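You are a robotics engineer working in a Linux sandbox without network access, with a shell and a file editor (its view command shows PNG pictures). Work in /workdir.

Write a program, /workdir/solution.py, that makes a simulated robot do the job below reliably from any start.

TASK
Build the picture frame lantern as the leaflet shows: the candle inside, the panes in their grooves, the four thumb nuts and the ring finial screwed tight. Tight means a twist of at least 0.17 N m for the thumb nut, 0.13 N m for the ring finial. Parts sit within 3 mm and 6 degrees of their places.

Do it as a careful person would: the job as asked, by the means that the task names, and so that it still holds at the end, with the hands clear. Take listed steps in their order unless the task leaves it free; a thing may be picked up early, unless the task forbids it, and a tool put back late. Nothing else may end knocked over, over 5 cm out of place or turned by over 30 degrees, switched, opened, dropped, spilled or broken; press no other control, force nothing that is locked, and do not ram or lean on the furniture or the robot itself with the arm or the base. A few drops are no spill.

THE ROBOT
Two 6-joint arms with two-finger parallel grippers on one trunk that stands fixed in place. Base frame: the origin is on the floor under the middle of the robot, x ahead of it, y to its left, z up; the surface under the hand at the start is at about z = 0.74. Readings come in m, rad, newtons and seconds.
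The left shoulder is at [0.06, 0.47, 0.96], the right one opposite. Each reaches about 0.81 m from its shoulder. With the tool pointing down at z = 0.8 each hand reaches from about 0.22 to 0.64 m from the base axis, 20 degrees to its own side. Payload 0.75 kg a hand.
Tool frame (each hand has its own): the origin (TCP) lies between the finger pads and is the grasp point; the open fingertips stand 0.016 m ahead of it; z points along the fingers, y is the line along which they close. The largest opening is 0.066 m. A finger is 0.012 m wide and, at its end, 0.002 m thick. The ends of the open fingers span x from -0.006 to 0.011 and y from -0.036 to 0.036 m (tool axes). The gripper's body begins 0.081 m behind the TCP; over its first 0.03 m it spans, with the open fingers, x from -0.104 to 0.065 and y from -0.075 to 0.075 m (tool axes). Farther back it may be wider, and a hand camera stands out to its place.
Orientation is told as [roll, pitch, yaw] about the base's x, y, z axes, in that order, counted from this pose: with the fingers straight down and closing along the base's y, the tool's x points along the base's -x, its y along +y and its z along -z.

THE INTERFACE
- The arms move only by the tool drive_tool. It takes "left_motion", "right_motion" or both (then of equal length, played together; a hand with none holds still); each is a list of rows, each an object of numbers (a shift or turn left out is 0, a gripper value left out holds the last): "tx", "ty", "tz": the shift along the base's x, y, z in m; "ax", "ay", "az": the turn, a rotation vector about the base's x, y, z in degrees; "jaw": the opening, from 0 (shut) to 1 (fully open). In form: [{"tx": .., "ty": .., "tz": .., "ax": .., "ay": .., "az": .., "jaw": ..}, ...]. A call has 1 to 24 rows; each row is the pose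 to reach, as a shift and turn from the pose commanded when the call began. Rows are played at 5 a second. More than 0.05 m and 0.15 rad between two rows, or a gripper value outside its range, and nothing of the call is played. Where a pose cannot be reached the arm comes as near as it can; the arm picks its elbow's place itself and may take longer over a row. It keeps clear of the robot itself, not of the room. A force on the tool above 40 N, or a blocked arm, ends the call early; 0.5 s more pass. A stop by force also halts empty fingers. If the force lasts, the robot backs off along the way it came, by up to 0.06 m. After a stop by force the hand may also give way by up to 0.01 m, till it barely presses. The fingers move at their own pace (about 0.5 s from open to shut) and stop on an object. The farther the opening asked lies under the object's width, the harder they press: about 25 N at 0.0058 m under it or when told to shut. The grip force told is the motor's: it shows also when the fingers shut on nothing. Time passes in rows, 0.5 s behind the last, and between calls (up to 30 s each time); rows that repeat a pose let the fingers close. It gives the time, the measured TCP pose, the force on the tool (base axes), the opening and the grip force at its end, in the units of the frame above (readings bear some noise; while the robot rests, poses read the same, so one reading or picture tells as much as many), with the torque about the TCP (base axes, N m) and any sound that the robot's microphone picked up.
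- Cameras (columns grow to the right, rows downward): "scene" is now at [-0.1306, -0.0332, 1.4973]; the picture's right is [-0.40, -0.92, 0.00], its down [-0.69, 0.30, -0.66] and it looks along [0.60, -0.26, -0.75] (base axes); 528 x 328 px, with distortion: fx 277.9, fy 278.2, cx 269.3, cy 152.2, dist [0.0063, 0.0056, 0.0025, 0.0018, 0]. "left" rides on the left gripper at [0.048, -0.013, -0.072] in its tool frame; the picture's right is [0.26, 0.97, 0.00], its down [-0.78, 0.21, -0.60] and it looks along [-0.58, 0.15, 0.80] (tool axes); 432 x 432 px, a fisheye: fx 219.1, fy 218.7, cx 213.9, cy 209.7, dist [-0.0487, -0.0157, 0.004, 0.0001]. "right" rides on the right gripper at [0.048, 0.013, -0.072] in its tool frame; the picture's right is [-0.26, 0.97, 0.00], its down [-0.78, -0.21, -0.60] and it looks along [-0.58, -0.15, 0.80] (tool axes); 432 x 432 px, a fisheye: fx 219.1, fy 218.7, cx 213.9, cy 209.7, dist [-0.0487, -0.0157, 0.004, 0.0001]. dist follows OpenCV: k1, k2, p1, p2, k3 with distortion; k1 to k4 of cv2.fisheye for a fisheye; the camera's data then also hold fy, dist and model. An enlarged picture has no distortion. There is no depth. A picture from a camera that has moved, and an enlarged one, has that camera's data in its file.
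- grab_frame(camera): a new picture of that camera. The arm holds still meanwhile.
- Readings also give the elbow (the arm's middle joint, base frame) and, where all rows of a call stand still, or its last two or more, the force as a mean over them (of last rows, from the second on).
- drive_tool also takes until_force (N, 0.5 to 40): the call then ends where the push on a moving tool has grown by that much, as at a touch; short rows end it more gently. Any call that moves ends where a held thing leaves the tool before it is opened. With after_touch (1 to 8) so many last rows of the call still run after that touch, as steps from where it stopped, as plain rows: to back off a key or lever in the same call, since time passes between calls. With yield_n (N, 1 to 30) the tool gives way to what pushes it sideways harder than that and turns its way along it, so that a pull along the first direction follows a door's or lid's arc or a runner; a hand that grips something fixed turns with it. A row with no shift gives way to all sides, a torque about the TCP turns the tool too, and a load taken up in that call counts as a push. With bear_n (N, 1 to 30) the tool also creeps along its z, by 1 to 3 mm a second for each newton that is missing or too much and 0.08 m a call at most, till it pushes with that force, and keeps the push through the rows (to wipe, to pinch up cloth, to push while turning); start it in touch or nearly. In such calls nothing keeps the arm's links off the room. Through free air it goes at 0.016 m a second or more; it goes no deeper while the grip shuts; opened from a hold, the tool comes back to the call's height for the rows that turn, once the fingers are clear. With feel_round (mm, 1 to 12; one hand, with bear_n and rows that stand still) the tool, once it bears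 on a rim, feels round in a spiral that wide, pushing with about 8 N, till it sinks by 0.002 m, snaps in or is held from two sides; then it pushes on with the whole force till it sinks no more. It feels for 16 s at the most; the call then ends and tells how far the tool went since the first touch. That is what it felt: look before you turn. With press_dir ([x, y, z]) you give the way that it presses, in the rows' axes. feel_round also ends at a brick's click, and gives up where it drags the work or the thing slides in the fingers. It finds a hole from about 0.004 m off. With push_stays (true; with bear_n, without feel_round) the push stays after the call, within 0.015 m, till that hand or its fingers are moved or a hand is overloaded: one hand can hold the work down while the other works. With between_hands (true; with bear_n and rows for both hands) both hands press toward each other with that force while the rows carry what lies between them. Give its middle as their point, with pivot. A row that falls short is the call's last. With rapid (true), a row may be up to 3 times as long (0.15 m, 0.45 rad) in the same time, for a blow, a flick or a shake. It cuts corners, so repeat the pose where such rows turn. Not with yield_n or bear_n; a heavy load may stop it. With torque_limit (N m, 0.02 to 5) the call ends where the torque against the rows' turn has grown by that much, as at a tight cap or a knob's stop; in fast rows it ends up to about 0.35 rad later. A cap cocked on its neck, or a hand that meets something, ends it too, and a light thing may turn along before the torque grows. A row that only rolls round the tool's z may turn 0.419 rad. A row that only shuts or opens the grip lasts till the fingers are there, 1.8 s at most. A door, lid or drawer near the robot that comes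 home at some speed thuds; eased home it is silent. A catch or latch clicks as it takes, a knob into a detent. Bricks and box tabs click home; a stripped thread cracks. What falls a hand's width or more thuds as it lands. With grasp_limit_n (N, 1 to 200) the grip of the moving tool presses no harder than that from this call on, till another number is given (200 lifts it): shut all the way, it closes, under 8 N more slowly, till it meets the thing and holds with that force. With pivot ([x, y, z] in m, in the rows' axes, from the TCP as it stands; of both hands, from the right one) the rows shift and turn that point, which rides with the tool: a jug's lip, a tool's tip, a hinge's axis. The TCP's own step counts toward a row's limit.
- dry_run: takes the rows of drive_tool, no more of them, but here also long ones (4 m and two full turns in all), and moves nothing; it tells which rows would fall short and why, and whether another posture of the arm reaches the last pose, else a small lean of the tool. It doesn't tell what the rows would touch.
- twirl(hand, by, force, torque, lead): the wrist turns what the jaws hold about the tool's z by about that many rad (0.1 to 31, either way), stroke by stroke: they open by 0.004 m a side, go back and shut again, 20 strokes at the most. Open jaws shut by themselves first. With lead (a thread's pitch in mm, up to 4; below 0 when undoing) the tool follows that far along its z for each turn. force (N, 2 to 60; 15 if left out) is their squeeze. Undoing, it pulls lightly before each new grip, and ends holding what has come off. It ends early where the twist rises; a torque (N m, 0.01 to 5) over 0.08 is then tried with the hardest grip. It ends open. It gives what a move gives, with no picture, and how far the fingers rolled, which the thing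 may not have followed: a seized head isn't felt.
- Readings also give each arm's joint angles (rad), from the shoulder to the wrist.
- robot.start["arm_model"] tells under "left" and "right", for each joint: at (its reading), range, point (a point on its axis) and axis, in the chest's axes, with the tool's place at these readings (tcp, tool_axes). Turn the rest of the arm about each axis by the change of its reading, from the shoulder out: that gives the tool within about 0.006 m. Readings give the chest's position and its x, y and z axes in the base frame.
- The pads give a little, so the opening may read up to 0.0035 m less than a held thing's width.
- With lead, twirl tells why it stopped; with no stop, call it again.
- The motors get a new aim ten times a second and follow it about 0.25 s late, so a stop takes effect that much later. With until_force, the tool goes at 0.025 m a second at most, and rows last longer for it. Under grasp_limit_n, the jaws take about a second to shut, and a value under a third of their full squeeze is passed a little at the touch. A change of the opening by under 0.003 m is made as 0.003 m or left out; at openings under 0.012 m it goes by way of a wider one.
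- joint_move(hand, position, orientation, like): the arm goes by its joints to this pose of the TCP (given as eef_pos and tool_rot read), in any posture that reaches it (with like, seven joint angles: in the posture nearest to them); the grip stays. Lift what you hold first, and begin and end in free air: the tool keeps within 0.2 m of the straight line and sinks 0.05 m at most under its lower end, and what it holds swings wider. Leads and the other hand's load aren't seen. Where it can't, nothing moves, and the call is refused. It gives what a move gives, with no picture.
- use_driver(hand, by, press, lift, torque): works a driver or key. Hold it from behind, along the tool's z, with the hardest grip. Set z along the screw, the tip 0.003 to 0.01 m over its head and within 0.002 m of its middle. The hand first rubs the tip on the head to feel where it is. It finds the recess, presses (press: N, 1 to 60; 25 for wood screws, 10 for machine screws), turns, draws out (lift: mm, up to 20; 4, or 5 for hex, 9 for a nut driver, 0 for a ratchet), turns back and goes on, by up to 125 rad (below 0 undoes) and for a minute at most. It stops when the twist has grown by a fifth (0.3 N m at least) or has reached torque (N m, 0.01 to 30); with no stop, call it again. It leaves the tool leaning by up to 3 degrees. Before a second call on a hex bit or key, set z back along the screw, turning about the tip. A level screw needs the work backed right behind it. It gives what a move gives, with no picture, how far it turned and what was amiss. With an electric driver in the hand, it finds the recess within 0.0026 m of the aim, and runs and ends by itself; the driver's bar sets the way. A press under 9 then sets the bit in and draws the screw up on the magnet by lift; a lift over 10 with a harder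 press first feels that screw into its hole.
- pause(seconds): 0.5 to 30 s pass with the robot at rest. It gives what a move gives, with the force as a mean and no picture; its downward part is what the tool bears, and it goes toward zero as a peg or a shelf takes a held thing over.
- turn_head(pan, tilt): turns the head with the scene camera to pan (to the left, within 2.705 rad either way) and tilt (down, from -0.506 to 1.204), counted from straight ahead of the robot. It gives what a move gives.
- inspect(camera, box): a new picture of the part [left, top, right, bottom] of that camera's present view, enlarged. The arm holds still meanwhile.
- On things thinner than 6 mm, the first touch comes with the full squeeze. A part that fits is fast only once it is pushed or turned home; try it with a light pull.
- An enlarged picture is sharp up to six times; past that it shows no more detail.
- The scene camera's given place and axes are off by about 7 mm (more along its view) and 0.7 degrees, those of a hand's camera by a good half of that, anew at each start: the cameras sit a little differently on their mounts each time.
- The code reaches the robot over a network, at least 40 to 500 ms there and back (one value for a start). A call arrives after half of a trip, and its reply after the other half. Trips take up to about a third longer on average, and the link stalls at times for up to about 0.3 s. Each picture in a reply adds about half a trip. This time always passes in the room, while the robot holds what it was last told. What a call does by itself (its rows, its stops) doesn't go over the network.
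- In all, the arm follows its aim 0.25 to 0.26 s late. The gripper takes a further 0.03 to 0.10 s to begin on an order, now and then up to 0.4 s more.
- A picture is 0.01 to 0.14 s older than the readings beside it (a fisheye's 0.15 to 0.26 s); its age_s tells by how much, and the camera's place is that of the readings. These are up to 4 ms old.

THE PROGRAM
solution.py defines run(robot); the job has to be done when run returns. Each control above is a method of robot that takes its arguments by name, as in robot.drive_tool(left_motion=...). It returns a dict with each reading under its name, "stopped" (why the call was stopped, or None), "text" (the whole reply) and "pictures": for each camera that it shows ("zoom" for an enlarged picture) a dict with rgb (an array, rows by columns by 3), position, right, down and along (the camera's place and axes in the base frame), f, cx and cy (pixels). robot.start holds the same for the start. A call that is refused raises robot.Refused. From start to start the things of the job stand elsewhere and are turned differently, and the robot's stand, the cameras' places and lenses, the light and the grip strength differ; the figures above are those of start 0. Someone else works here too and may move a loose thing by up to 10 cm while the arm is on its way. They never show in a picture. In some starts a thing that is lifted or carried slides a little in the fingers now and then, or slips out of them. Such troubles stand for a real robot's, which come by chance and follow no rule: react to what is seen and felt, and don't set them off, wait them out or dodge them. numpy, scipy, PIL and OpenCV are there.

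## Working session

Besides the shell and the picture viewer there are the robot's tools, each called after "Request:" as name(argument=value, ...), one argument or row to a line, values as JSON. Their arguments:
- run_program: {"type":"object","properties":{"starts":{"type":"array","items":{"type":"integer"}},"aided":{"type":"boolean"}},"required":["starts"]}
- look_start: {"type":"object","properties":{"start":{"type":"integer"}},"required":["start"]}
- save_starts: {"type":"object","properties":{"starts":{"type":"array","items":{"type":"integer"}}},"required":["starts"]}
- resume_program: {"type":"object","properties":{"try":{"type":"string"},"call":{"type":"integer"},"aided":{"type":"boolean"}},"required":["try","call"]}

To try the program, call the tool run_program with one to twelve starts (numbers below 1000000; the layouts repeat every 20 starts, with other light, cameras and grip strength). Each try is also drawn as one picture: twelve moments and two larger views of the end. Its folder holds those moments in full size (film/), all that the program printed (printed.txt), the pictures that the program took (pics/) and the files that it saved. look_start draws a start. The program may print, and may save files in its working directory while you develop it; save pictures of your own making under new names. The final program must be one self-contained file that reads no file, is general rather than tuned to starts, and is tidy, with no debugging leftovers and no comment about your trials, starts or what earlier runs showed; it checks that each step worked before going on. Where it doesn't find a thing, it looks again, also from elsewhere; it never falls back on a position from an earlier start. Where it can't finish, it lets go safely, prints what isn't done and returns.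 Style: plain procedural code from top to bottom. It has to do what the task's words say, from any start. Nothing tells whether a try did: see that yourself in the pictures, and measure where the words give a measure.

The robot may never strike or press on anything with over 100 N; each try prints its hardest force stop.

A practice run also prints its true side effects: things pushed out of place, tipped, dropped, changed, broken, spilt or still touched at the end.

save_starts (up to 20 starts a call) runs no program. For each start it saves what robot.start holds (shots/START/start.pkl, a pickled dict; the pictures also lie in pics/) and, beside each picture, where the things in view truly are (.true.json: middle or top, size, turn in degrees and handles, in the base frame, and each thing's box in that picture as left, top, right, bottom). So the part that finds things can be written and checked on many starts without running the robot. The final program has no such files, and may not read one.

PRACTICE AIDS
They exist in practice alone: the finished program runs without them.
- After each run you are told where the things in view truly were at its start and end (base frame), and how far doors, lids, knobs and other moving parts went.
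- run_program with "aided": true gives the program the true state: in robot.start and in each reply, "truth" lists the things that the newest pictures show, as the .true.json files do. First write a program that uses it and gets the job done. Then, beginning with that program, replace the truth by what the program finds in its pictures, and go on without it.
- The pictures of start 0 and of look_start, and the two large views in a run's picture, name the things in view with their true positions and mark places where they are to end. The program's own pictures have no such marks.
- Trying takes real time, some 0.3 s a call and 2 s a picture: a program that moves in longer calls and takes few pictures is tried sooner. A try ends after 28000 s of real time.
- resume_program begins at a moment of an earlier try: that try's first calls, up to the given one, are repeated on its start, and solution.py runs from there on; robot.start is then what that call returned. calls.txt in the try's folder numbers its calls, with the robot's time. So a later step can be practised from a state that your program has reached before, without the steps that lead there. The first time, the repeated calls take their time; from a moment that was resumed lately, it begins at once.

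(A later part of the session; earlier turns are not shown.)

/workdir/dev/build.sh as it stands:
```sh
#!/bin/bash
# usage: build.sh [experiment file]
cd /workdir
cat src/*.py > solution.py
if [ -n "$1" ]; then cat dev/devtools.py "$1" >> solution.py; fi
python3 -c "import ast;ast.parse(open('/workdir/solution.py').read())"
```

```bash
cd /workdir; cat src/60_hand.py src/70_job.py; cat dev/devtools.py dev/e4.py dev/lib.py dev/mock.py dev/mont.py dev/plot.py
```

```text
# ---------------------------------------------------------------- moving a hand

HOVER = 3 * MM  # the gap at which a part is lined up over its place


def way_up(arm, tool):
    """The tool poses from tool up to where the hand and what it holds pass over everything."""
    low = apply(tool, 0.016 * Z)[2]
    if arm.held is not None:
        low = min(low, lowest(arm.held.kind.form, tool @ inverse(arm.grip)))
    return column(arm, tool, clear_height(arm.held) - low)


def joint_path(arm, poses, joints):
    path = []
    for pose in poses:
        joints = solve_joints(arm, pose, joints)
        if joints is None:
            raise Trouble("a pose is out of reach")
        path.append(joints)
    return path


def rise(arm):
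    poses = way_up(arm, tool_pose(arm))
    if poses[-1][2, 3] - poses[0][2, 3] > 4 * MM:
        move(arm, joint_path(arm, poses[1:], arm.joints))


def travel(arm, goal, jaw=None):
    """Goes up, over everything, and down to goal."""
    rise(arm)
    joints = reach(arm, goal)
    if joints is None:
        raise Trouble("a pose is out of reach")
    move(arm, joint_path(arm, way_up(arm, goal), joints)[::-1], jaw)


def withdraw(arm):
    rise(arm)
    park(arm)


def tip_slope(arm, tip):
    """How a point in the tool's frame moves, and how the tool turns, with the joints."""
    pose, slope = forward(arm, arm.joints + arm.calibration[:6])
    slope[:3] += np.cross(slope[3:].T, pose[:3, :3] @ tip).T
    return np.kron(np.eye(2), stand(arm)[:3, :3]) @ slope


def inch(arm, step, watch):
    """Moves some joints by a small step, against their friction, and lets the others rest."""
    ways, before = np.sign(step), arm.joints + arm.correction
    push = np.where(ways == 0, arm.aim, before + step + np.where(ways > 0, arm.lag[1], arm.lag[0]))
    if not drive(arm, [push] * 3 + [push - 0.5 * ways * SLACK]):
        raise Trouble(f"the {arm.name} arm was stopped on its way")
    if watch:
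        look(arm)
    after = arm.joints + arm.correction
    stuck = (after - before) * ways < 0.3 * abs(step)
    for joint in np.flatnonzero(ways):
        arm.lag[int(ways[joint] > 0), joint] = push[joint] - after[joint] + stuck[joint] * ways[joint] * 0.7e-3
    note("inch", step * 1000, (after - before) * 1000)


def settle(arm, goal, tip, within, level=0.8 * MM):
    """Creeps on until a point in the tool's frame lies where it does at goal. The wrist moves in jumps,
    so it is only set roughly, and the three large joints do the rest. Tells whether it got there."""
    watch = False
    for attempt in range(18):
        slope, miss = tip_slope(arm, tip), gap(goal @ shift(*tip), tool_pose(arm) @ shift(*tip))
        step = np.linalg.solve(slope, miss)
        step[3:] *= abs(step[3:]) > np.array([8, 8, 5]) * 1e-3 * (1 + attempt / 6)
        aside = norm(miss[:2] - slope[:2, 1] / slope[2, 1] * miss[2])
        if aside < max(within, 0 if watch else 1.2 * MM) and abs(miss[2]) < level and not step[3:].any():
            if watch or within > MM:
                note("settled", attempt, miss * 1000)
                return True
            watch = True
            look(arm)
            continue
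        step[:3] = np.linalg.solve(slope[:3, :3], miss[:3] - slope[:3, 3:] @ step[3:])
        step[:3] *= abs(step[:3]) * norm(slope[:3, :3].T) > [0.5 * within, 0.6 * level, 0.5 * within]
        watch = watch or (attempt > 2 and within < MM)
        inch(arm, 0.85 * step, watch)
    note("NOT settled", miss * 1000)
    return False


def set_jaw(arm, opening, **options):
    drive(arm, [arm.aim] * 3, opening, **options)


def unload(arm):
    """Lets the arm stop pushing on what it touches."""
    drive(arm, [arm.joints + arm.lag.mean(0)])


# ---------------------------------------------------------------- measuring parts

def sights(arm, part, scene=True):
    """Close pictures of a part, from the arm's camera and the scene camera, with what hides it."""
    points = apply(part.pose, part.kind.form.corners)
    points = np.r_[points + 5 * MM, points - 5 * MM]
    views = [(close_up(arm, points), in_the_way(part, arm))]
    return views + [(close_up(None, points), in_the_way(part))] if scene else views


def refit(part, views, doubt, about=None):
    doubt = doubt * [1, 1, 1, 1, 1, 1 if part.kind.period else 1e-3]
    fit = fit_shape(views, part.kind.form, part.pose, doubt, about)
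    note("fit", part.kind.name, fit.shares, gap(fit.pose, part.pose) * 1000)
    shot(part.kind.name, views, part.kind.form, fit.pose)
    return fit


def check_hold(arm):
    """Makes sure that the hand still holds its part."""
    if not -4.5 * MM < arm.opening - arm.held.kind.width < 2.5 * MM:
        name, arm.held = arm.held.kind.name, None
        raise Trouble(f"the {name} is not in the hand")


def measure_grip(arm):
    """Measures how the part sits in the hand, as it may have slid; gives how far it had."""
    check_hold(arm)
    look(arm)
    part, tool = arm.held, tool_pose(arm)
    part.pose = tool @ inverse(arm.grip)
    views, pads = sights(arm, part), tool @ shift(z=BITE)
    fit = refit(part, views, np.r_[0.4 * MM, 0.2 * MM, 0.3 * MM, np.array([0.4, 0.8, 0.4]) * DEG], pads)
    slid = refit(part, views, np.r_[2.5 * MM, 0.4 * MM, 3.5 * MM, np.array([1, 4, 1]) * DEG], pads)
    if slid.share > fit.share + 0.04:
        fit = slid
    if fit.shares[0] < 0.25:
        raise Trouble(f"the {part.kind.name} sits askew in the hand")
    moved = norm(gap(fit.pose, part.pose)[:3])
    part.pose, arm.grip = fit.pose, inverse(fit.pose) @ tool
    return moved


# ---------------------------------------------------------------- taking and putting

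def pick(arm, part, way):
    part.pose = way.source
    opening = min(part.kind.width + SPARE, OPEN)
    above = apply(part.pose, part.kind.form.corners)[:, 2].max() - apply(part.pose, part.kind.hold)[2] + 0.02
    travel(arm, column(arm, part.pose @ way.grip, above)[-1], opening)
    view = look(arm)
    if view.seen is not None:
        learn_from(arm, view.seen)
        view = look(arm)
    views = sights(arm, part, False) + [(part.view, [])]
    fit = refit(part, views, spread(4, 5, 1, 3) if len(part.kind.heights) > 1 else spread(2, 0.3, 0.6, 3))
    if fit.shares[0] < 0.35:
        raise Trouble(f"the {part.kind.name} is not where it was")
    part.pose = fit.pose
    goal, pads = part.pose @ way.grip, BITE * Z
    settle(arm, column(arm, goal, above)[-1], pads, 1.5 * MM, 3 * MM)
    move(arm, joint_path(arm, column(arm, shift(z=2 * MM) @ goal, above - 2 * MM)[-2::-1], arm.joints), pace=0.5)
    settle(arm, goal, pads, 0.5 * MM, 0.7 * MM)
    set_jaw(arm, 0)
    arm.held, arm.grip = part, inverse(part.pose) @ tool_pose(arm)
    note("closed", part.kind.name, arm.opening * 1000, arm.squeeze)
    check_hold(arm)
    standing = part.pose
    look(arm)
    part.pose = standing
    part.pose = refit(part, sights(arm, part, False), spread(1, 0.15, 0.6, 2)).pose
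    arm.grip = inverse(part.pose) @ tool_pose(arm)
    note("grip", gap(inverse(arm.grip), inverse(way.grip)) * 1000)
    rise(arm)
    check_hold(arm)


def dip(arm, depth):
    """Lowers the held part by the shoulder alone, which keeps it lined up."""
    step = np.zeros(6)
    step[1] = -depth / tip_slope(arm, inverse(arm.grip)[:3, 3])[2, 1]
    aim = arm.aim.copy()
    aim[1] = arm.joints[1] + arm.correction[1] + arm.lag[int(step[1] > 0), 1]
    drive(arm, [aim + step * share for share in (0.2, 0.4, 0.6, 0.8, 1, 1)])


def height_over(arm, target):
    return (tool_pose(arm) @ inverse(arm.grip))[2, 3] - target[2, 3]


def lower(arm, target, press):
    """Lowers the held part into its place and presses on it; tells whether it got there."""
    while True:
        height = height_over(arm, target)
        goal = height - 0.02 if height > 0.025 else -press
        follow(arm, straight(arm, shift(z=goal) @ target @ arm.grip), pace=0.3)
        note("lower", goal * 1000, gap(tool_pose(arm) @ inverse(arm.grip), target) * 1000, arm.force)
        check_hold(arm)
        if goal < 0:
            return height_over(arm, target) < 1.5 * MM
        if height_over(arm, target) > goal + 0.01:
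            return False


def let_go(arm):
    unload(arm)
    part, arm.held = arm.held, None
    set_jaw(arm, min(part.kind.width + SPARE, OPEN))


def line_up(arm, target, entry, within):
    """Brings the held part to just over the mouth of its place."""
    tip = inverse(arm.grip)[:3, 3]
    way = tip_slope(arm, tip)[:3, 1]
    settle(arm, shift(*(entry * Z + way / way[2] * HOVER)) @ target @ arm.grip, tip, within)


# ---------------------------------------------------------------- the job

def place(part_kind, x, y, z, entry, within, yaw=0, on=BASE):
    """A part's place on the base or the roof. It starts to enter at the height entry, and has to be lined up within."""
    return SimpleNamespace(kind=part_kind, on=on, pose=shift(x * MM, y * MM, z * MM) @ spin(yaw * DEG),
                           entry=(entry - z) * MM, within=within * MM)


LEAFLET = [
    place(CUP, 0, 0, 14, 18, 0.35),
    place(RING, 0, 0, 18, 40, 0.6),
    place(CANDLE, 0, 0, 16, 40, 0.6),
    *[place(POST, x, y, 14, 145, 0.25) for x, y in RODS[[2, 1, 3, 0]]],
    *[place(PANE, x, y, 18, 130, 0.25, 90 if x else 0) for x, y in ((50, 0), (0, 50), (0, -50), (-50, 0))],
    place(CROWN, 0, 0, 130, 145, 0.3),
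    *[place(NUT, x, y, 138, 145, 0.3) for x, y in RODS[[2, 1, 3, 0]]],
    place(ROOF, 0, 0, 131, 138, 0.5),
    place(HOOD, 0, 0, 49, 70, 0.3, on=ROOF),
    place(FINIAL, 0, 0, 61, 70, 0.3, on=ROOF),
]


def the(part_kind):
    return next(part for part in S.parts if part.kind is part_kind)


def bring_near(part, target, entry):
    """Stands a part on a free spot of the mat from where the building arm can put it in its place."""
    for arm in S.arms:
        withdraw(arm)
    view = panorama()
    spots = free_spots(view, part)
    shoulders = [arm.pivots[1] for arm in S.arms if arm is S.builder or norm(arm.pivots[1] - part.pose[:3, 3]) < norm(S.builder.pivots[1] - part.pose[:3, 3])]
    spots = sorted(spots, key=lambda spot: norm(spot - np.array(shoulders)).max())
    for spot in spots[:60:3]:
        stand_in = shift(*spot) @ spin(heading(S.grid))
        if plan(S.builder, part, stand_in, target, entry, (0, 10, 20)) is None:
            continue
        for arm in sorted(S.arms, key=lambda arm: norm(arm.pivots[1] - part.pose[:3, 3])):
            way = plan(arm, part, part.pose, stand_in, 0.01, (0, 10, 20, 30, 40, 50))
            if way is not None:
                note("relay", arm.name, spot, way.cost)
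                pick(arm, part, way)
                put_down(arm, way.target)
                withdraw(arm)
                part.view = close_up(None, apply(part.pose, part.kind.form.corners * 1.5))
                return
    raise Trouble(f"the {part.kind.name} cannot be reached")


def put_down(arm, target):
    part = arm.held
    travel(arm, shift(z=0.015) @ target @ arm.grip)
    measure_grip(arm)
    settle(arm, shift(z=6 * MM) @ target @ arm.grip, inverse(arm.grip)[:3, 3], 2 * MM, 2 * MM)
    lower(arm, target, 2 * MM)
    let_go(arm)
    part.pose = shift(*part.pose[:2, 3], target[2, 3]) @ spin(heading(part.pose))


def measure_seat(arm, step):
    """Measures the base or the roof anew."""
    seat = the(step.on)
    views = [(look(arm), in_the_way(seat, arm))] + sights(arm, seat)
    fit = refit(seat, views, spread(0.4, 0.05, 0.02, 0.3) if step.on is BASE else spread(0.6, 0.3, 0.3, 0.6))
    if fit.share < 0.35:
        raise Trouble(f"the {seat.kind.name} is not where it was")
    seat.pose = fit.pose


def insert(arm, step, twist):
    """Lines the held part up and lowers it into its place."""
    part, chance = arm.held, np.random.default_rng(0)
    for attempt in range(8):
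        measure_grip(arm)
        measure_seat(arm, step)
        target = the(step.on).pose @ step.pose @ twist
        aside = shift(*chance.normal(size=2) * min(max(attempt - 1, 0), 3) * 0.2 * MM)
        line_up(arm, aside @ target, step.entry, step.within)
        dip(arm, HOVER + 7 * MM)
        note("dip", step.entry * 1000, gap(tool_pose(arm) @ inverse(arm.grip), target) * 1000, arm.force)
        if step.kind in (NUT, FINIAL):
            return target
        if height_over(arm, target) < step.entry - 2.5 * MM and lower(arm, target, 4 * MM):
            return target
        move(arm, straight(arm, shift(z=step.entry + 6 * MM) @ target @ arm.grip), pace=0.5)
    raise Trouble(f"the {part.kind.name} does not go in")


def install(step):
    arm = S.builder
    part = min((part for part in S.parts if part.kind is step.kind and not part.built),
               key=lambda part: norm(part.pose[:3, 3] - the(BASE).pose[:3, 3]))
    target = the(step.on).pose @ step.pose
    way = plan(arm, part, part.pose, target, step.entry, (0, 10, 20))
    if way is None:
        bring_near(part, target, step.entry)
        way = plan(arm, part, part.pose, target, step.entry, (0, 10, 20, 30))
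    note("PLAN", part.kind.name, way.cost, heading(way.source @ way.grip @ FINGERS_DOWN) / DEG, heading(way.target @ way.grip @ FINGERS_DOWN) / DEG, tilt(way.grip @ FINGERS_DOWN) / DEG)
    pick(arm, part, way)
    travel(arm, shift(z=step.entry + 0.01) @ way.target @ arm.grip)
    checkpoint("hover")
    target = insert(arm, step, inverse(target) @ way.target)
    if step.kind in (NUT, FINIAL):
        checkpoint("screw")
        screw(arm, step, target)
    let_go(arm)
    look(arm)
    fit = refit(part, sights(arm, part), spread(1, 2, 1.5, 2))
    note("PLACED", part.kind.name, gap(fit.pose, target) * 1000)
    part.pose, part.built = fit.pose, True
    rise(arm)


import pickle, time, os
np.set_printoptions(precision=2, suppress=True, linewidth=250)
_T0 = time.time(); _N = [0, 0.0, 0]
def note(*a):
    with open('log.txt', 'a') as f:
        print(f'[{_N[0]} {_N[1]:.0f}s]', *[round(float(x), 2) if isinstance(x, (float, np.floating)) else x for x in a], file=f)
_command = command
def command(name, **k):
    r = _command(name, **k); _N[0] += 1; _keep(name, k, r); _N[1] = r.get('time_s', _N[1])
    if name == 'twirl' or r.get('stopped') or 'sound' in r.get('text', '').lower() or 'out of reach' in r.get('text', ''): note('REPLY', name, r.get('stopped'), r['text'].split('left_eef_pos')[0][:400].replace('\n', ' | '), r.get('sound'))
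    return r
def shot(tag, views, form, pose, size=400):
    ims = []
    for view, others in views:
        _, p, _ = visible_edges(view, form, pose, others)
        allp = project(view, apply(pose, form.corners)); lo = np.maximum(allp.min(0) - 12, 0); hi = np.minimum(allp.max(0) + 12, view.rgb.shape[1::-1])
        if (hi - lo).min() < 10: lo, hi = np.zeros(2), np.array(view.rgb.shape[1::-1])
        k = size / (hi - lo).max(); M = np.c_[np.eye(2) * k, size / 2 - k * (lo + hi) / 2]
        im = cv2.warpAffine(view.rgb.clip(0, 255).astype(np.uint8), M, (size, size), flags=cv2.INTER_CUBIC)
        for u in project(view, p) * k + M[:, 2] if len(p) else []: cv2.circle(im, (int(u[0] * 16), int(u[1] * 16)), 16, (255, 0, 0), -1, cv2.LINE_AA, 4)
        ims.append(im)
    os.makedirs('shots', exist_ok=True); _N[2] += 1
    cv2.imwrite(f'shots/{_N[0]:04d}_{tag}.jpg'.replace(' ', '_'), np.concatenate(ims, 1)[..., ::-1])
class _P(pickle.Pickler):
    def persistent_id(self, o):
        for k in KINDS:
            if o is k: return k.name
class _U(pickle.Unpickler):
    def persistent_load(self, n): return [k for k in KINDS if k.name == n][0]
def checkpoint(tag):
    _P(open(f'cp_{_N[0]:04d}_{tag}.pkl'.replace(' ', '_'), 'wb')).dump(({k: v for k, v in vars(S).items() if k != 'robot'}, _N[0]))
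def restore(path):
    d, n = _U(open(path, 'rb')).load(); vars(S).update(d); _N[0] = n
def _keep(name, k, r):
    d = {a: b for a, b in r.items() if a not in ('pictures', 'truth', 'arm_model')}
    d['pictures'] = {c: {**p, 'rgb': cv2.imencode('.png', np.asarray(p['rgb'], np.uint8), [cv2.IMWRITE_PNG_COMPRESSION, 1])[1]} for c, p in (r.get('pictures') or {}).items()}
    if not os.environ.get('REPLAY'): pickle.dump((name, k, d), open('replies.pkl', 'ab'))
def run(robot):
    S.robot=robot
    cfg=eval(open('/workdir/dev/cfg.txt').read())
    if cfg.get('from'): restore(cfg['from'])
    else:
        S.misprint=np.zeros((2,200))
        S.arms=[make_arm(n,robot.start) for n in('left','right')]
        for arm in S.arms: park(arm)
        survey(find_mat())
        for arm in S.arms: calibrate_arm(arm); park(arm)
    S.builder=S.arms[1]; S.done=getattr(S,'done',0)
    for p in S.parts:
        if not hasattr(p,'view'): p.view=panorama() if p is S.parts[0] else S.parts[0].view
    try:
        while S.done<cfg['until']:
            checkpoint(f'step{S.done}'); install(LEAFLET[S.done]); S.done+=1
        checkpoint(f'step{S.done}')
    except Trouble as e: print('TROUBLE',e); note('TROUBLE',e)
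    print(round(time.time()-_T0),_N)
import sys,glob,json,pickle,time,re
from PIL import Image
import os
for f in sorted(glob.glob('/workdir/src/*.py')):
    exec(compile(open(f).read(),f,'exec'))
from plot import panel,sheet
np.set_printoptions(precision=2,suppress=True,linewidth=170)
S.grid=shift(0.003,-0.007,0.746); S.misprint=np.zeros((2,200))
def load(path):
    c=json.load(open(path+'.json')); c={k:(np.array(v) if isinstance(v,list) else v) for k,v in c.items()}
    c['rgb']=np.array(Image.open(path+'.png').convert('RGB')); return make_view(c)
def overlay(view,items,scale=2,crop=None):
    im=cv2.resize(np.asarray(view.rgb).clip(0,255).astype(np.uint8),None,fx=scale,fy=scale,interpolation=cv2.INTER_CUBIC); allp=[]
    for it in items:
        form,pose,others=it[:3]; col=it[3] if len(it)>3 else (255,0,0)
        _,p,a=visible_edges(view,form,pose,others)
        if not len(p): continue
        uv=(project(view,p)+0.5)*scale-0.5; allp.append(uv)
        for u in uv: cv2.circle(im,(int(u[0]*16),int(u[1]*16)),14,col,-1,cv2.LINE_AA,4)
    if crop and allp:
        a=np.concatenate(allp); c=(a.min(0)+a.max(0))/2; r=(a.max(0)-a.min(0)).max()/2+15
        M=np.array([[crop/2/r,0,crop/2-c[0]*crop/2/r],[0,crop/2/r,crop/2-c[1]*crop/2/r]])
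        im=cv2.warpAffine(np.asarray(view.rgb).clip(0,255).astype(np.uint8),M@np.array([[scale,0,(scale-1)/2],[0,scale,(scale-1)/2],[0,0,1]]),(crop,crop),flags=cv2.INTER_CUBIC)
        for it,uv in zip([i for i in items],allp):
            for u in uv@M[:,:2].T+M[:,2]: cv2.circle(im,(int(u[0]*16),int(u[1]*16)),14,it[3] if len(it)>3 else (255,0,0),-1,cv2.LINE_AA,4)
    return im

def note(*a): print(*[round(float(x), 2) if isinstance(x, (float, np.floating)) else x for x in a])
def replies(run):
    f=open(f'/workdir/runs/{run}/replies.pkl','rb'); out=[]
    while True:
        try: out.append(pickle.load(f))
        except EOFError: return out
def picture(r):
    p=dict(list(r[2]['pictures'].values())[0]); p['rgb']=cv2.imdecode(p['rgb'],1); return p
class _U(pickle.Unpickler):
    def persistent_load(self, n): return [k for k in KINDS if k.name == n][0]
def restore(path):
    d, n = _U(open(path, 'rb')).load(); vars(S).update(d); return n
"""kinematic mock: catches python errors in motion code; pictures come from the saved start"""
import sys,pickle,numpy as np
G={}; exec(compile(open('/workdir/solution.py').read(),'solution.py','exec'),G)
class Mock:
    class Refused(Exception): pass
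    def __init__(s,k=0):
        s.start=pickle.load(open(f'/workdir/shots/{k}/start.pkl','rb')); s.state={a:b for a,b in s.start.items() if a!='pictures'}; s.state.update(stopped=None,text='')
        s.arms={n:G['make_arm'](n,s.start) for n in('left','right')}; s.n=0
    def drive_tool(s,**k):
        for n,a in s.arms.items():
            rows=k.get(n+'_motion')
            if not rows: continue
            assert len(rows)<=24; p0=last=G['tool_pose'](a)
            for r in rows:
                p=G['nudge'](p0,np.array([r[x] for x in('tx','ty','tz','ax','ay','az')])*[1,1,1,*[np.pi/180]*3]); d=G['gap'](p,last); last=p
                assert np.linalg.norm(d[:3])<=0.05 and np.linalg.norm(d[3:])<=0.15,d
                a.joints=G['solve_joints'](a,p,a.joints); s.n+=1
            q=np.zeros(7); q[G['JOINTS']]=a.joints
            s.state.update({n+'_joint angles':q,n+'_eef_pos':p[:3,3],n+'_tool_rot':G['Rotation'].from_matrix((p@G['FINGERS_DOWN'])[:3,:3]).as_euler('xyz')})
            print(n,len(rows),p[:3,3].round(3))
        return dict(s.state)
    def turn_head(s,**k): return dict(s.state)
    def grab_frame(s,camera): return dict(s.state,pictures={camera:s.start['pictures'][camera]})
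    def inspect(s,camera,box):
        import cv2
        p=dict(s.start['pictures'][camera]); h,w=p['rgb'].shape[:2]; assert box[0]>=0 and box[1]>=0 and box[2]<=w and box[3]<=h,box
        z=w/(box[2]-box[0]); p['rgb']=cv2.resize(p['rgb'][box[1]:box[3],box[0]:box[2]],None,fx=z,fy=z); p.update(f=p['f']*z,fy=p['f']*z,cx=(p['cx']-box[0])*z,cy=(p['cy']-box[1])*z,model=None); print(box)
        return dict(s.state,pictures={'zoom':p})
if __name__=='__main__': G['run'](Mock())
import sys
from PIL import Image
def mont(files,out,cols=2,scale=1.0):
    ims=[Image.open(f).convert('RGB') for f in files]
    ims=[i.resize((int(i.width*scale),int(i.height*scale)),Image.LANCZOS) for i in ims]
    w=max(i.width for i in ims);h=max(i.height for i in ims)
    rows=(len(ims)+cols-1)//cols
    W=Image.new('RGB',(w*cols,h*rows))
    for k,i in enumerate(ims): W.paste(i,((k%cols)*w,(k//cols)*h))
    W.save(out)
if __name__=='__main__':
    mont(sys.argv[4:],sys.argv[1],int(sys.argv[2]),float(sys.argv[3]))
import numpy as np, cv2
from PIL import Image
COL=[(0,0,220),(230,120,0),(220,0,0),(0,150,0),(150,0,150),(0,0,0)]
def panel(series,title='',w=480,h=260):
    im=np.full((h,w,3),255,np.uint8)
    S=[(np.arange(len(s)),np.asarray(s,float),'l') if not isinstance(s,tuple) else s for s in series]
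    X=np.concatenate([s[0] for s in S]);Y=np.concatenate([s[1] for s in S]); x0,x1,y0,y1=X.min(),X.max()+1e-9,np.nanmin(Y),np.nanmax(Y)+1e-9
    f=lambda x,y:(int(45+(x-x0)/(x1-x0)*(w-55)),int(h-15-(y-y0)/(y1-y0)*(h-35)))
    for y in np.linspace(y0,y1,5): cv2.line(im,f(x0,y),f(x1,y),(220,220,220)); cv2.putText(im,f'{y:.4g}',(0,f(x0,y)[1]+4),0,0.35,(0,0,0))
    cv2.putText(im,f'{title} x:{x0:.4g}..{x1:.4g}',(50,12),0,0.45,(0,0,0))
    for k,(x,y,m) in enumerate(S):
        P=[f(a,b) for a,b in zip(x,y)]
        if m=='l': cv2.polylines(im,[np.array(P)],False,COL[k%6],1,cv2.LINE_AA)
        else:
            for p in P: cv2.circle(im,p,2,COL[k%6],-1)
    return im
def sheet(ims,cols,out):
    h=max(i.shape[0] for i in ims);w=max(i.shape[1] for i in ims); W=np.zeros((h*((len(ims)+cols-1)//cols),w*cols,3),np.uint8)
    for k,i in enumerate(ims): W[k//cols*h:k//cols*h+i.shape[0],k%cols*w:k%cols*w+i.shape[1]]=i
    Image.fromarray(W).save(out)
```

View /workdir/start0/pics/000_scene.png

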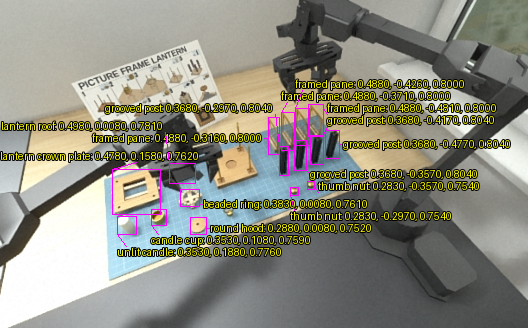

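```bash
cd /workdir; echo "{'from':None,'until':4}" > dev/cfg.txt; dev/build.sh dev/e4.py
```

```text
(no output)
```

Request:
run_program(
  starts=[1],
)

```text
start 1: the program ran to its end; ended at 590 s after 441 calls; force stops 0; side effects: none; picture: runs/015_start1/film.png
truly, at the start (base frame, m): candle cup middle [0.353, 0.108, 0.759], turned -90.0 degrees; beaded ring middle [0.383, 0.008, 0.761], turned -90.0 degrees; unlit candle middle [0.353, 0.188, 0.776], turned -90.0 degrees; grooved post middle [0.368, -0.297, 0.804], turned -90.0 degrees; framed pane middle [0.488, -0.316, 0.8], turned 0.0 degrees; grooved post middle [0.368, -0.357, 0.804], turned -90.0 degrees; framed pane middle [0.488, -0.371, 0.8], turned 0.0 degrees; grooved post middle [0.368, -0.417, 0.804], turned -90.0 degrees; framed pane middle [0.488, -0.426, 0.8], turned 0.0 degrees; grooved post middle [0.368, -0.477, 0.804], turned -90.0 degrees; framed pane middle [0.488, -0.481, 0.8], turned 0.0 degrees; lantern crown plate middle [0.478, 0.158, 0.762], turned -90.0 degrees; lantern roof middle [0.498, 0.008, 0.781], turned -90.0 degrees; round hood middle [0.288, 0.008, 0.752], turned -90.0 degrees; thumb nut middle [0.283, -0.297, 0.754], turned -90.0 degrees; thumb nut middle [0.283, -0.357, 0.754], turned -90.0 degrees
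truly, at the end (base frame, m): candle cup middle [0.453, -0.146, 0.771], turned -90.0 degrees; beaded ring middle [0.454, -0.147, 0.769], turned -78.0 degrees; unlit candle middle [0.453, -0.146, 0.792], turned -90.0 degrees; grooved post middle [0.503, -0.097, 0.816], turned -90.0 degrees; framed pane middle [0.488, -0.318, 0.8], turned 0.0 degrees; grooved post middle [0.368, -0.357, 0.804], turned -90.0 degrees; framed pane middle [0.488, -0.373, 0.8], turned 0.0 degrees; grooved post middle [0.368, -0.417, 0.804], turned -90.0 degrees; framed pane middle [0.488, -0.428, 0.8], turned 0.0 degrees; grooved post middle [0.368, -0.477, 0.804], turned -90.0 degrees; framed pane middle [0.488, -0.483, 0.8], turned 0.0 degrees; lantern crown plate middle [0.478, 0.158, 0.762], turned -90.0 degrees; lantern roof middle [0.498, 0.008, 0.781], turned -90.0 degrees; round hood middle [0.288, 0.008, 0.752], turned -90.0 degrees; thumb nut middle [0.283, -0.297, 0.754], turned -90.0 degrees; thumb nut middle [0.283, -0.357, 0.754], turned -90.0 degrees
729 [441, 589.6, 32]
```

```bash
cd /workdir; cat runs/015_start1/log.txt | cut -c1-200 | sed -n 45,400p | grep -v "look\|inch" | head -150; ls runs/015_start1 runs/015_start1/shots
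```

```text
[48 132s] cal [-1.   -0.46  0.1  -0.12 -1.61  0.11] 4167
[51 139s] cell [0. 0. 0.] 6.61 0.98
[51 139s] cal [-0.23 -0.69 -0.2   1.74 -1.67 -0.17] 6294
[54 147s] cell [0. 0. 0.] 7.55 1.81
[54 147s] cal [-0.49  0.38  0.02 -0.45 -2.04 -0.19] 5462
[56 152s] cell [0. 0. 0.] 5.92 0.95
[56 152s] cal [-0.25  0.09  0.12 -0.27 -0.23  0.53] 6212
[58 158s] cell [0. 0. 0.] 7.02 1.31
[58 158s] cal [-0.56  0.14 -0.32 -1.86 -2.56  0.39] 6584
[58 158s] calibration right [ 1.93  2.63  4.91 19.43 18.9  16.48  1.2  -0.9   1.15 -3.46  4.52  0.89 -2.03  3.83  1.11  1.39 -5.96 -0.05]
[71 168s] relay left [ 0.32 -0.04  0.75] 0.42
[76 178s] fit candle cup [0.76 0.75] [ 0.41 -0.02 -0.19 -0.04 -3.36  0.  ]
[79 183s] settled 3 [-0.07  1.19 -1.23  5.33  3.62 -2.07]
[99 203s] settled 11 [ 0.13  0.15  0.06 -2.24 -0.76  7.61]
[100 205s] closed candle cup 34.6 25.8
[102 205s] fit candle cup [0.72] [-0.09  0.09  0.07  0.84  0.66  0.  ]
[102 205s] grip [-0.07  0.19  0.04  1.3   0.04 -7.74]
[107 212s] fit candle cup [0.76 0.  ] [-0.03  0.03  0.03  1.32  0.76  0.01]
[107 212s] fit candle cup [0.76 0.  ] [-0.04  0.04  0.04  2.09  0.93  0.02]
[109 216s] settled 2 [-1.33  0.31  0.11 -1.09  3.57 -3.62]
[110 218s] lower -2.0 [ 0.68  0.87 -0.18  0.58 -4.19 -2.61] [-0.7 -0.5  5.4]
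[116 231s] PLAN candle cup 0.01 -0.02 0.34 0.0
[121 239s] fit candle cup [0.73 0.61] [-0.37 -0.16 -0.25 -3.01 -6.63 -0.  ]
[123 242s] settled 2 [ 0.49  0.74  0.85  6.93  5.4  -5.61]
[157 275s] NOT settled [0.83 0.73 0.69 6.04 2.33 1.07]
[158 277s] closed candle cup 34.6 25.8
[160 277s] fit candle cup [0.69] [-0.07  0.03  0.01 -4.97  1.23  0.  ]
[160 277s] grip [ 0.63  0.07  0.42 -1.54  5.64  0.64]
[165 284s] fit candle cup [0.7  0.81] [ 0.01  0.01  0.08 -0.32 -0.71 -0.02]
[165 284s] fit candle cup [0.7  0.81] [-0.01  0.01  0.1  -0.39 -0.47 -0.02]
[168 284s] fit base [0.77 0.81 0.77] [ 0.2  -0.13 -0.04 -0.03 -0.13 -0.25]
[191 307s] settled 13 [ 0.12  0.43  0.57 -3.01 -5.1   8.57]
[192 309s] dip 4.0 [ 0.11 -0.49 -1.28 -2.05 10.91 -9.56] [-1.6 -1.5  1.5]
[193 311s] lower -4.0 [  1.49   0.35  -1.89  -8.81 -10.29   9.28] [ 2.3  1.7 -0.5]
[198 313s] fit candle cup [0.77 0.  ] [-0.68  0.1  -0.12  6.77  6.91 -0.  ]
[198 313s] PLACED candle cup [ 0.83  0.55 -2.04 -3.14 -5.23 10.57]
[199 317s] PLAN beaded ring 0.2 -10.79 0.33 0.0
[203 321s] fit beaded ring [0.59 0.45] [ 0.19 -0.13 -0.23 -1.05  1.63 -2.06]
[208 329s] settled 5 [ 0.49 -0.3   1.66  0.36  1.33 -2.01]
[218 340s] settled 6 [ 0.19 -0.09  0.18 -1.11  1.08 -0.6 ]
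[219 342s] closed beaded ring 57.5 25.7
[221 342s] fit beaded ring [0.56] [ 0.63  0.94  0.04  0.43 -5.68 -1.37]
[221 342s] grip [-0.11 -0.   -0.17  4.74 -2.8   1.64]
[227 351s] fit beaded ring [0.59 0.57] [ 0.03  0.04 -0.04  1.22 -4.32  0.66]
[227 351s] fit beaded ring [0.58 0.6 ] [ 0.07  0.04 -0.11  2.36 -6.35  1.03]
[230 351s] fit base [0.72 0.75 0.76] [ 0.02  0.01 -0.04 -0.01 -0.12  0.05]
[233 356s] settled 3 [ 0.66  0.23  0.39 -5.39 -0.64  3.15]
[234 358s] dip 22.0 [-0.15  0.29 17.56 -0.18  6.82 -1.35] [-2.2 -1.4  3.4]
[235 360s] lower -4.0 [ 1.66 -0.86 -0.02 -1.6  -5.63  3.61] [-1.4 -2.   9.4]
[240 362s] fit beaded ring [0.6  0.57] [-0.56 -0.02  0.02  3.19  1.31  1.  ]
[240 362s] PLACED beaded ring [ 1.37 -0.77 -0.01 -0.9  -7.92  6.18]
[253 374s] relay left [ 0.25 -0.04  0.75] 0.04
[257 382s] fit candle [0.67 0.69] [-0.08 -0.23 -0.1  -3.74  0.02 -0.  ]
[259 386s] settled 2 [ 0.75  0.51 -0.71  1.19 -0.27  0.76]
[262 389s] settled 2 [ 0.15 -0.44  0.56 -1.14 -0.07  1.03]
[263 391s] closed candle 26.5 26.2
[265 391s] fit candle [0.68] [-0.47  0.43  0.04 -6.24  5.09  0.  ]
[265 391s] grip [ 0.21  0.08 -0.6   5.74  3.33 -0.42]
[271 401s] fit candle [0.62 0.  ] [-0.03 -0.04 -0.   -0.66  0.5  -0.02]
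[271 401s] fit candle [0.61 0.  ] [-0.03 -0.04 -0.01 -0.96  0.67 -0.02]
[273 405s] settled 2 [-0.1  -0.48  0.56 -1.8   7.53  2.91]
[274 407s] lower -2.0 [ 0.52 -1.73  0.11 -8.63  1.34 -1.95] [-3.   6.9  2.8]
[280 420s] PLAN candle 0.01 0.23 0.33 0.0
[285 428s] fit candle [0.59 0.74] [-0.13 -0.18 -0.15 -2.34 -6.81  0.  ]
[287 431s] settled 2 [-0.03 -0.62 -1.2   0.52  6.84 -4.14]
[315 458s] settled 15 [ 0.4  -0.24 -0.24 -0.53  0.25  1.02]
[316 460s] closed candle 26.5 26.1
[318 460s] fit candle [0.61] [-0.56 -0.59  0.01 -6.06  6.34 -0.  ]
[318 460s] grip [-0.12 -0.16  0.35  3.42  5.85  1.3 ]
[323 468s] fit candle [0.64 0.77] [-0.08 -0.01 -0.06 -0.49  0.96  0.02]
[323 468s] fit candle [0.64 0.77] [-0.08 -0.01 -0.05 -0.47  0.7   0.02]
[326 468s] fit base [0.75 0.72 0.77] [ 0.04  0.03 -0.02  0.02 -0.11  0.32]
[355 497s] settled 16 [ 0.32 -0.22  0.15  7.94  4.36 -4.92]
[356 499s] dip 24.0 [ 0.34 -0.1  18.95 -9.66  2.32  1.49] [-0.1  0.7  0.2]
[357 501s] lower -4.0 [ 0.13  1.4  -0.07  7.86  2.85 -7.72] [ 0.1 -0.2  6.2]
[362 503s] fit candle [0.62 0.58] [  0.37  -0.18  -0.48 -13.61 -13.62   0.  ]
[362 503s] PLACED candle [ 0.11  0.96 -0.33 -4.01 -6.63 -9.63]
[363 506s] PLAN post 2.75 -0.06 0.35 10.0
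[367 510s] fit post [0.58 0.82] [-0.02  0.4   0.02  4.37  3.12 10.3 ]
[368 512s] settled 1 [ 0.87 -0.17 -1.57 -6.28 -1.68  5.14]
[383 527s] settled 8 [ 0.25 -0.18  0.37 -6.37 -1.78  1.45]
[384 529s] closed post 19.2 26.1
[386 529s] fit post [0.58] [-0.   -0.19 -0.03 -0.47 -0.28 -6.6 ]
[386 529s] grip [ 0.1  -0.32 -0.29  5.72 -0.33 -2.75]
[391 536s] fit post [0.57 0.62] [ 0.29  0.13 -0.07  2.16 -3.34  0.19]
[391 536s] fit post [0.58 0.62] [ 0.43  0.13 -0.34  3.37  2.88  2.21]
[394 536s] fit base [0.8  0.78 0.79] [ 0.19  0.01 -0.03  0.07 -0.08 -0.01]
[427 568s] NOT settled [-0.15 -0.18 -1.18  1.41  5.03  1.74]
[428 570s] dip 131.0 [ -0.74  -0.49 121.36 -17.1    9.83  -0.23] [-1.8 -2.   0.3]
[429 572s] lower 101.36 [  0.39   0.16 103.53   3.28  -0.69  -0.32] [4.2 5.1 1.2]
[430 574s] lower 83.53 [ 0.65  0.49 83.83  3.   -6.06 -1.96] [ 0.8 -0.3  2.6]
[431 576s] lower 63.83 [ 0.9   0.22 65.09  4.89 -7.22 -0.88] [-0.3  1.   1.7]
[432 578s] lower 45.09 [ 0.93  0.31 46.18  6.96 -7.42 -2.72] [0.2 0.6 1. ]
[433 580s] lower 26.18 [ 0.04  0.1  25.86  3.61 -2.08 -2.86] [-1.8  0.   0.8]
[434 582s] lower 5.86 [ 1.08  0.08  7.42  4.19 -4.45 -3.92] [0.5 2.  1.3]
[435 584s] lower -4.0 [ 0.68  0.42 -1.73  3.03 -9.72 -0.18] [0.9 1.8 6.9]
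[440 586s] fit post [0.68 0.38] [ -0.95  -0.09  -0.12  -6.14  14.74 -12.98]
[440 586s] PLACED post [ -0.23   0.36  -1.73  -1.68   2.96 -13.58]
runs/015_start1:
calls.txt
cp_0060_step0.pkl
cp_0162_hover.pkl
cp_0199_step1.pkl
cp_0224_hover.pkl
cp_0241_step2.pkl
cp_0320_hover.pkl
cp_0363_step3.pkl
cp_0388_hover.pkl
cp_0441_step4.pkl
film
film.png
log.txt
pics
printed.txt
replies.pkl
shots
solution.py

runs/015_start1/shots:
0076_candle_cup.jpg
0102_candle_cup.jpg
0107_candle_cup.jpg
0121_candle_cup.jpg
0160_candle_cup.jpg
0165_candle_cup.jpg
0168_base.jpg
0198_candle_cup.jpg
0203_beaded_ring.jpg
0221_beaded_ring.jpg
0227_beaded_ring.jpg
0230_base.jpg
0240_beaded_ring.jpg
0257_candle.jpg
0265_candle.jpg
0271_candle.jpg
0285_candle.jpg
0318_candle.jpg
0323_candle.jpg
0326_base.jpg
0362_candle.jpg
0367_post.jpg
0386_post.jpg
0391_post.jpg
0394_base.jpg
0440_post.jpg
```

View /workdir/runs/015_start1/film.png

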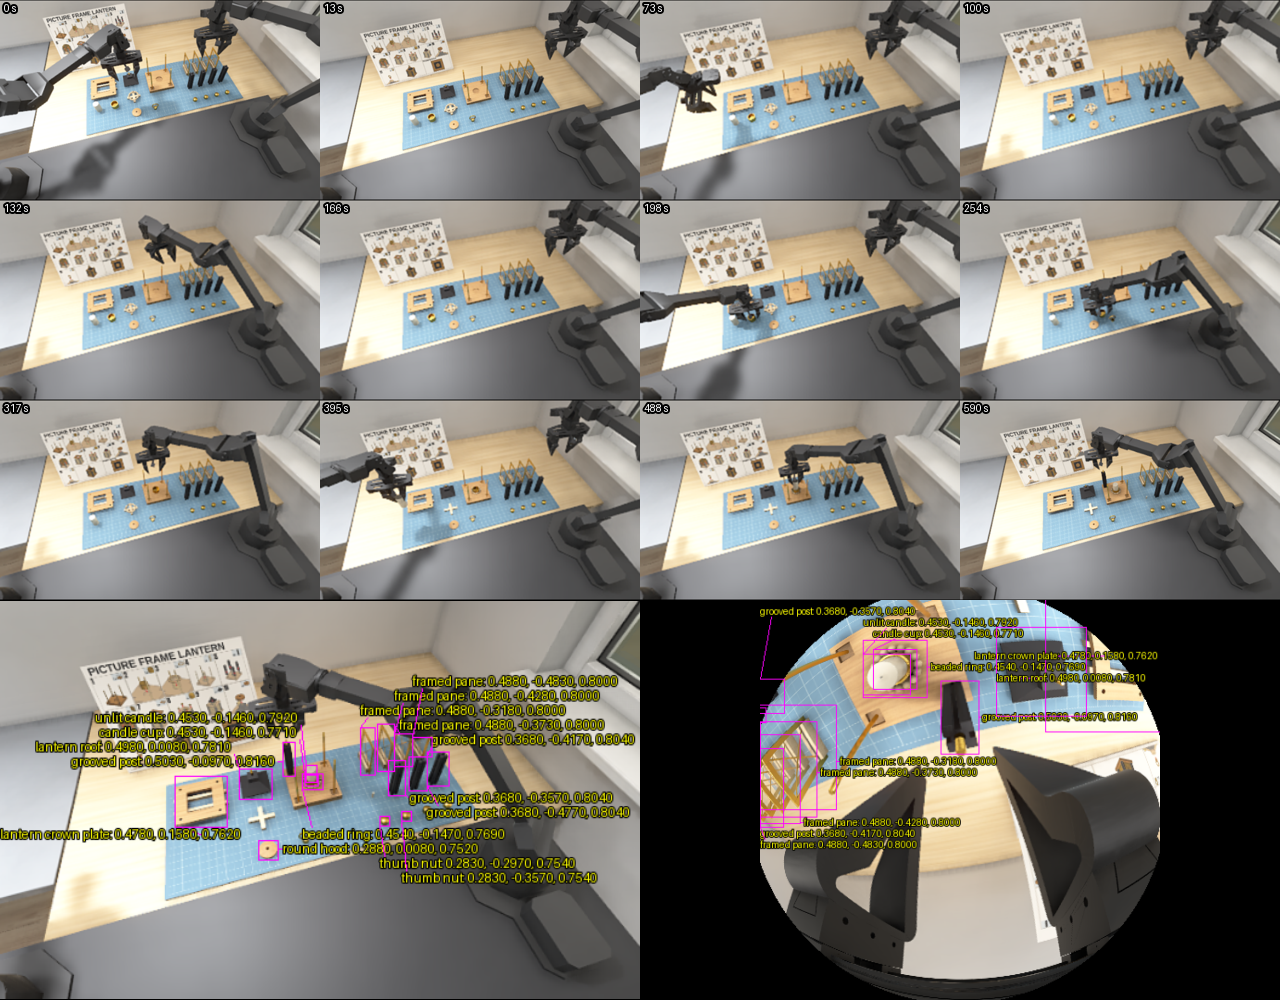

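```bash
cd /workdir; awk '/^\[123 /,/^\[158 /' runs/015_start1/log.txt | cut -c1-160; echo; awk '/^\[394 /,/^\[428 /' runs/015_start1/log.txt | cut -c1-160
```

```text
[123 242s] inch [ 2.6  -0.   -5.34  0.    0.   -0.  ] [ 3.2   0.46 -9.14 -0.18  6.4   0.03]
[123 242s] settled 2 [ 0.49  0.74  0.85  6.93  5.4  -5.61]
[125 246s] inch [-3.21  5.01 -3.67 13.81 -0.   -0.  ] [-0.62  8.91 -9.13 -1.75  1.95  2.66]
[126 247s] inch [-2.66 -1.92  2.78 15.27 -0.   -0.  ] [-1.11  0.14  3.28 13.74 -0.1   1.74]
[127 249s] inch [-0.46 -2.06  0.    0.   -0.   -0.  ] [-0.15 -0.11  0.28 -0.06  0.09 -0.06]
[129 250s] look [ 0.09 -0.    0.53  0.66 -0.58 -0.29] 2799 0.06
[129 250s] inch [-0.   -1.94 -0.    0.   -0.   -0.  ] [ 0.02 -0.22  0.77  0.46 -5.41 -0.27]
[131 252s] look [-0.15  0.23  0.88  0.64 -0.85 -0.55] 2792 0.07
[131 252s] inch [-0.47 -3.53  2.74  0.   -0.   -0.  ] [-0.2   0.08  3.76 -0.1  -0.44 -0.18]
[133 254s] look [-0.22  0.52  0.74  0.75 -1.05 -0.46] 2791 0.07
[133 254s] inch [-0.   -3.75 -0.    0.   -0.   -0.  ] [-0.18 -0.49  0.29  0.35  3.07 -1.53]
[135 256s] look [-0.16 -0.2   0.78  0.51 -0.55 -0.62] 2793 0.07
[135 256s] inch [-0.   -2.33 -2.43  0.   -0.   -0.  ] [-0.29 -0.6   0.02 -2.1   2.    4.18]
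[137 257s] look [ 0.16 -0.35  1.01  0.79 -0.72 -0.74] 2809 0.06
[137 257s] inch [ 0.66 -1.15 -3.77  0.   -0.   -0.  ] [ 2.   -1.69 -1.74 -0.99 -8.91  0.01]
[139 259s] look [ 0.02 -0.11  0.77  0.87 -0.66 -0.61] 2854 0.06
[139 259s] inch [-0.76 -2.64  3.59  0.    0.   -0.  ] [-0.06 -0.93  0.52  2.06  8.42 -2.36]
[141 261s] look [-0.18  0.1   0.63  0.3  -0.76 -0.82] 2913 0.06
[141 261s] inch [-1.32  0.93 -2.43  0.   -0.   -0.  ] [-2.66 -0.04 -5.3   0.42  2.35 -0.28]
[143 262s] look [ 0.01 -0.3   1.14  0.57 -0.41 -0.63] 2841 0.06
[143 262s] inch [ 0.82  1.74  0.53  0.   -0.   -0.  ] [ 0.11  0.83  3.22 -1.01 -3.59  0.05]
[145 264s] look [ 0.36  0.31  0.71  0.65 -0.89 -0.38] 2843 0.07
[145 264s] inch [ 1.03 -0.    0.    0.   -0.   -0.  ] [ 1.5   0.19  3.08 -2.14 -2.96  0.47]
[147 266s] look [ 0.48  0.44  0.58  0.83 -1.64 -1.26] 2836 0.07
[147 266s] inch [ 0.   -1.29 -0.5   0.   -0.   -0.  ] [ 0.44 -0.18 -0.5   2.51  0.43  0.63]
[149 268s] look [ 0.1   0.16  0.46  0.72 -0.89 -0.6 ] 2886 0.06
[149 268s] inch [-0.73 -1.   -0.    0.   -0.   -0.  ] [-0.02 -4.97  1.94 -0.78 -6.34  0.47]
[151 270s] look [-0.06  0.24  0.34  0.29 -1.02 -1.07] 2861 0.07
[151 270s] inch [-0.49  1.13  2.18  0.    0.   -0.  ] [-2.75  0.1   8.5   1.34  6.45 -0.13]
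[153 271s] look [-0.02  0.4   0.69  0.36 -0.73 -0.81] 2851 0.07
[153 271s] inch [ 1.47  3.15 -9.28  0.   -0.   -0.  ] [ 0.07  0.22 -0.   -1.71 -6.54 -0.24]
[155 273s] look [-0.22  0.14  0.76  0.15 -1.01 -1.22] 2830 0.07
[155 273s] inch [ 1.91  0.83 -4.98  0.    0.   -0.  ] [ 2.9   3.6  -8.37 -0.04  6.95  0.03]
[157 275s] look [ 0.15 -0.24  0.95  0.5  -0.74 -1.13] 2897 0.06
[157 275s] inch [-0.54  0.   -2.46  0.   -0.   -0.  ] [-0.05  0.42 -6.5  -0.08  2.5  -0.07]
[157 275s] NOT settled [0.83 0.73 0.69 6.04 2.33 1.07]
[158 277s] closed candle cup 34.6 25.8

[394 536s] fit base [0.8  0.78 0.79] [ 0.19  0.01 -0.03  0.07 -0.08 -0.01]
[395 539s] inch [ 0.37  7.4  12.19  0.   -8.88  0.  ] [ 1.3  11.11 17.19 -2.63 -6.91  6.26]
[396 541s] inch [ 0.24  0.   -6.54  0.   -0.   -0.  ] [ 0.29  4.04 -7.41 -0.97 -4.98 -0.05]
[397 542s] inch [ 0.38 -6.12  5.36  0.    0.   -0.  ] [-0.2   0.37  2.11  0.2   1.39  0.06]
[399 544s] look [ 0.14  0.05  0.16  0.37 -0.33 -0.27] 3091 0.15
[399 544s] inch [ 0.47 -5.62  2.01  0.    0.   -0.  ] [ 0.71 -0.13  0.34  2.41 -1.15 -0.04]
[401 545s] look [-0.   -0.12  0.23  0.34 -0.03  0.09] 3088 0.14
[401 545s] inch [-1.09 -6.24  2.96  0.    0.   -0.  ] [-0.11 -0.15 10.38 -2.42 -5.75  2.12]
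[403 547s] look [-0.19  0.36  0.16 -0.1  -0.43  0.11] 3139 0.15
[403 547s] inch [-0.   -9.56  0.79  0.    0.   -0.  ] [-0.3  -9.96  3.07  0.22  3.28 -0.05]
[405 549s] look [-0.17  0.02  0.41 -0.19  0.15 -0.21] 3164 0.15
[405 549s] inch [ 0.    0.91 -5.61  0.    0.   -0.  ] [-0.07  2.38 -2.59  1.1   3.86  0.09]
[407 551s] look [ 0.37  0.12  0.12  0.22 -0.35 -0.24] 3113 0.15
[407 551s] inch [-0.27  1.14 -7.74  0.    0.   -0.  ] [-0.25  1.85 -6.05  0.11 -0.07 -1.67]
[409 552s] look [-0.29 -0.33 -0.21 -0.25 -0.43 -0.1 ] 3013 0.15
[409 552s] inch [-0.  -0.  -2.6  0.   0.  -0. ] [ -0.37   2.39 -11.14   0.13  -2.54   0.22]
[411 554s] look [-0.16 -0.17  0.3   0.29  0.19  0.35] 3095 0.15
[411 554s] inch [ 0.   -4.    9.76  0.    0.   -0.  ] [-0.02  0.06  1.96 -0.82  5.72  0.01]
[413 556s] look [-0.33  0.13  0.29  0.52 -0.06  0.73] 3091 0.15
[413 556s] inch [ 0.52 -0.    1.65  0.   -0.   -0.  ] [ 1.81 -0.43  1.64 -1.55 -0.15 -0.02]
[415 558s] look [-0.15 -0.05  0.41  0.2   0.28  0.07] 3185 0.15
[415 558s] inch [-0.4  -0.    0.46  0.   -0.   -0.  ] [ 0.13 -3.95 -2.64  1.92  4.25  0.31]
[417 559s] look [ 0.   -0.22  0.08  0.37  0.02  0.48] 3077 0.15
[417 559s] inch [-1.28  5.52 -2.09  0.   -0.   -0.  ] [ -1.21   0.28   7.02   1.15 -14.09  -0.27]
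[419 561s] look [ 0.3   0.28  0.36  0.25 -0.03  0.22] 3175 0.15
[419 561s] inch [-0.7  -3.1   7.71  0.    0.   -0.  ] [-1.41 -2.17 10.45  0.37  6.42 -0.11]
[421 563s] look [-0.15 -0.01  0.26 -0.16  0.03  0.07] 3132 0.15
[421 563s] inch [ 0.35  2.53 -8.37  0.    0.   -0.  ] [ 0.17  2.3  -3.27  0.48 -3.07  0.09]
[423 565s] look [ 0.11  0.44 -0.01  0.48 -0.79  0.08] 2983 0.15
[423 565s] inch [ 0.   -1.23 -2.18  0.    0.   -0.  ] [  0.45  -0.5  -18.41  -1.4    0.71   0.32]
[425 566s] look [ 0.1  -0.06  0.1  -0.11 -0.31 -0.6 ] 3103 0.15
[425 566s] inch [ 0.19 -0.   12.87  0.    0.   -0.  ] [ 0.24 -0.66 11.56  0.03  2.21  0.24]
[427 568s] look [ 0.11 -0.15  0.24 -0.12  0.01 -0.6 ] 3119 0.14
[427 568s] inch [-0.    1.51  0.41  0.    0.   -0.  ] [ 0.13  7.53  0.55 -0.57  4.36  0.1 ]
[427 568s] NOT settled [-0.15 -0.18 -1.18  1.41  5.03  1.74]
[428 570s] dip 131.0 [ -0.74  -0.49 121.36 -17.1    9.83  -0.23] [-1.8 -2.   0.3]
```

```bash
cd /workdir/runs/015_start1/shots; python3 /workdir/dev/mont.py /tmp/m.png 2 0.8 0165_candle_cup.jpg 0227_beaded_ring.jpg 0323_candle.jpg 0391_post.jpg 0362_candle.jpg 0440_post.jpg
```

```text
(no output)
```

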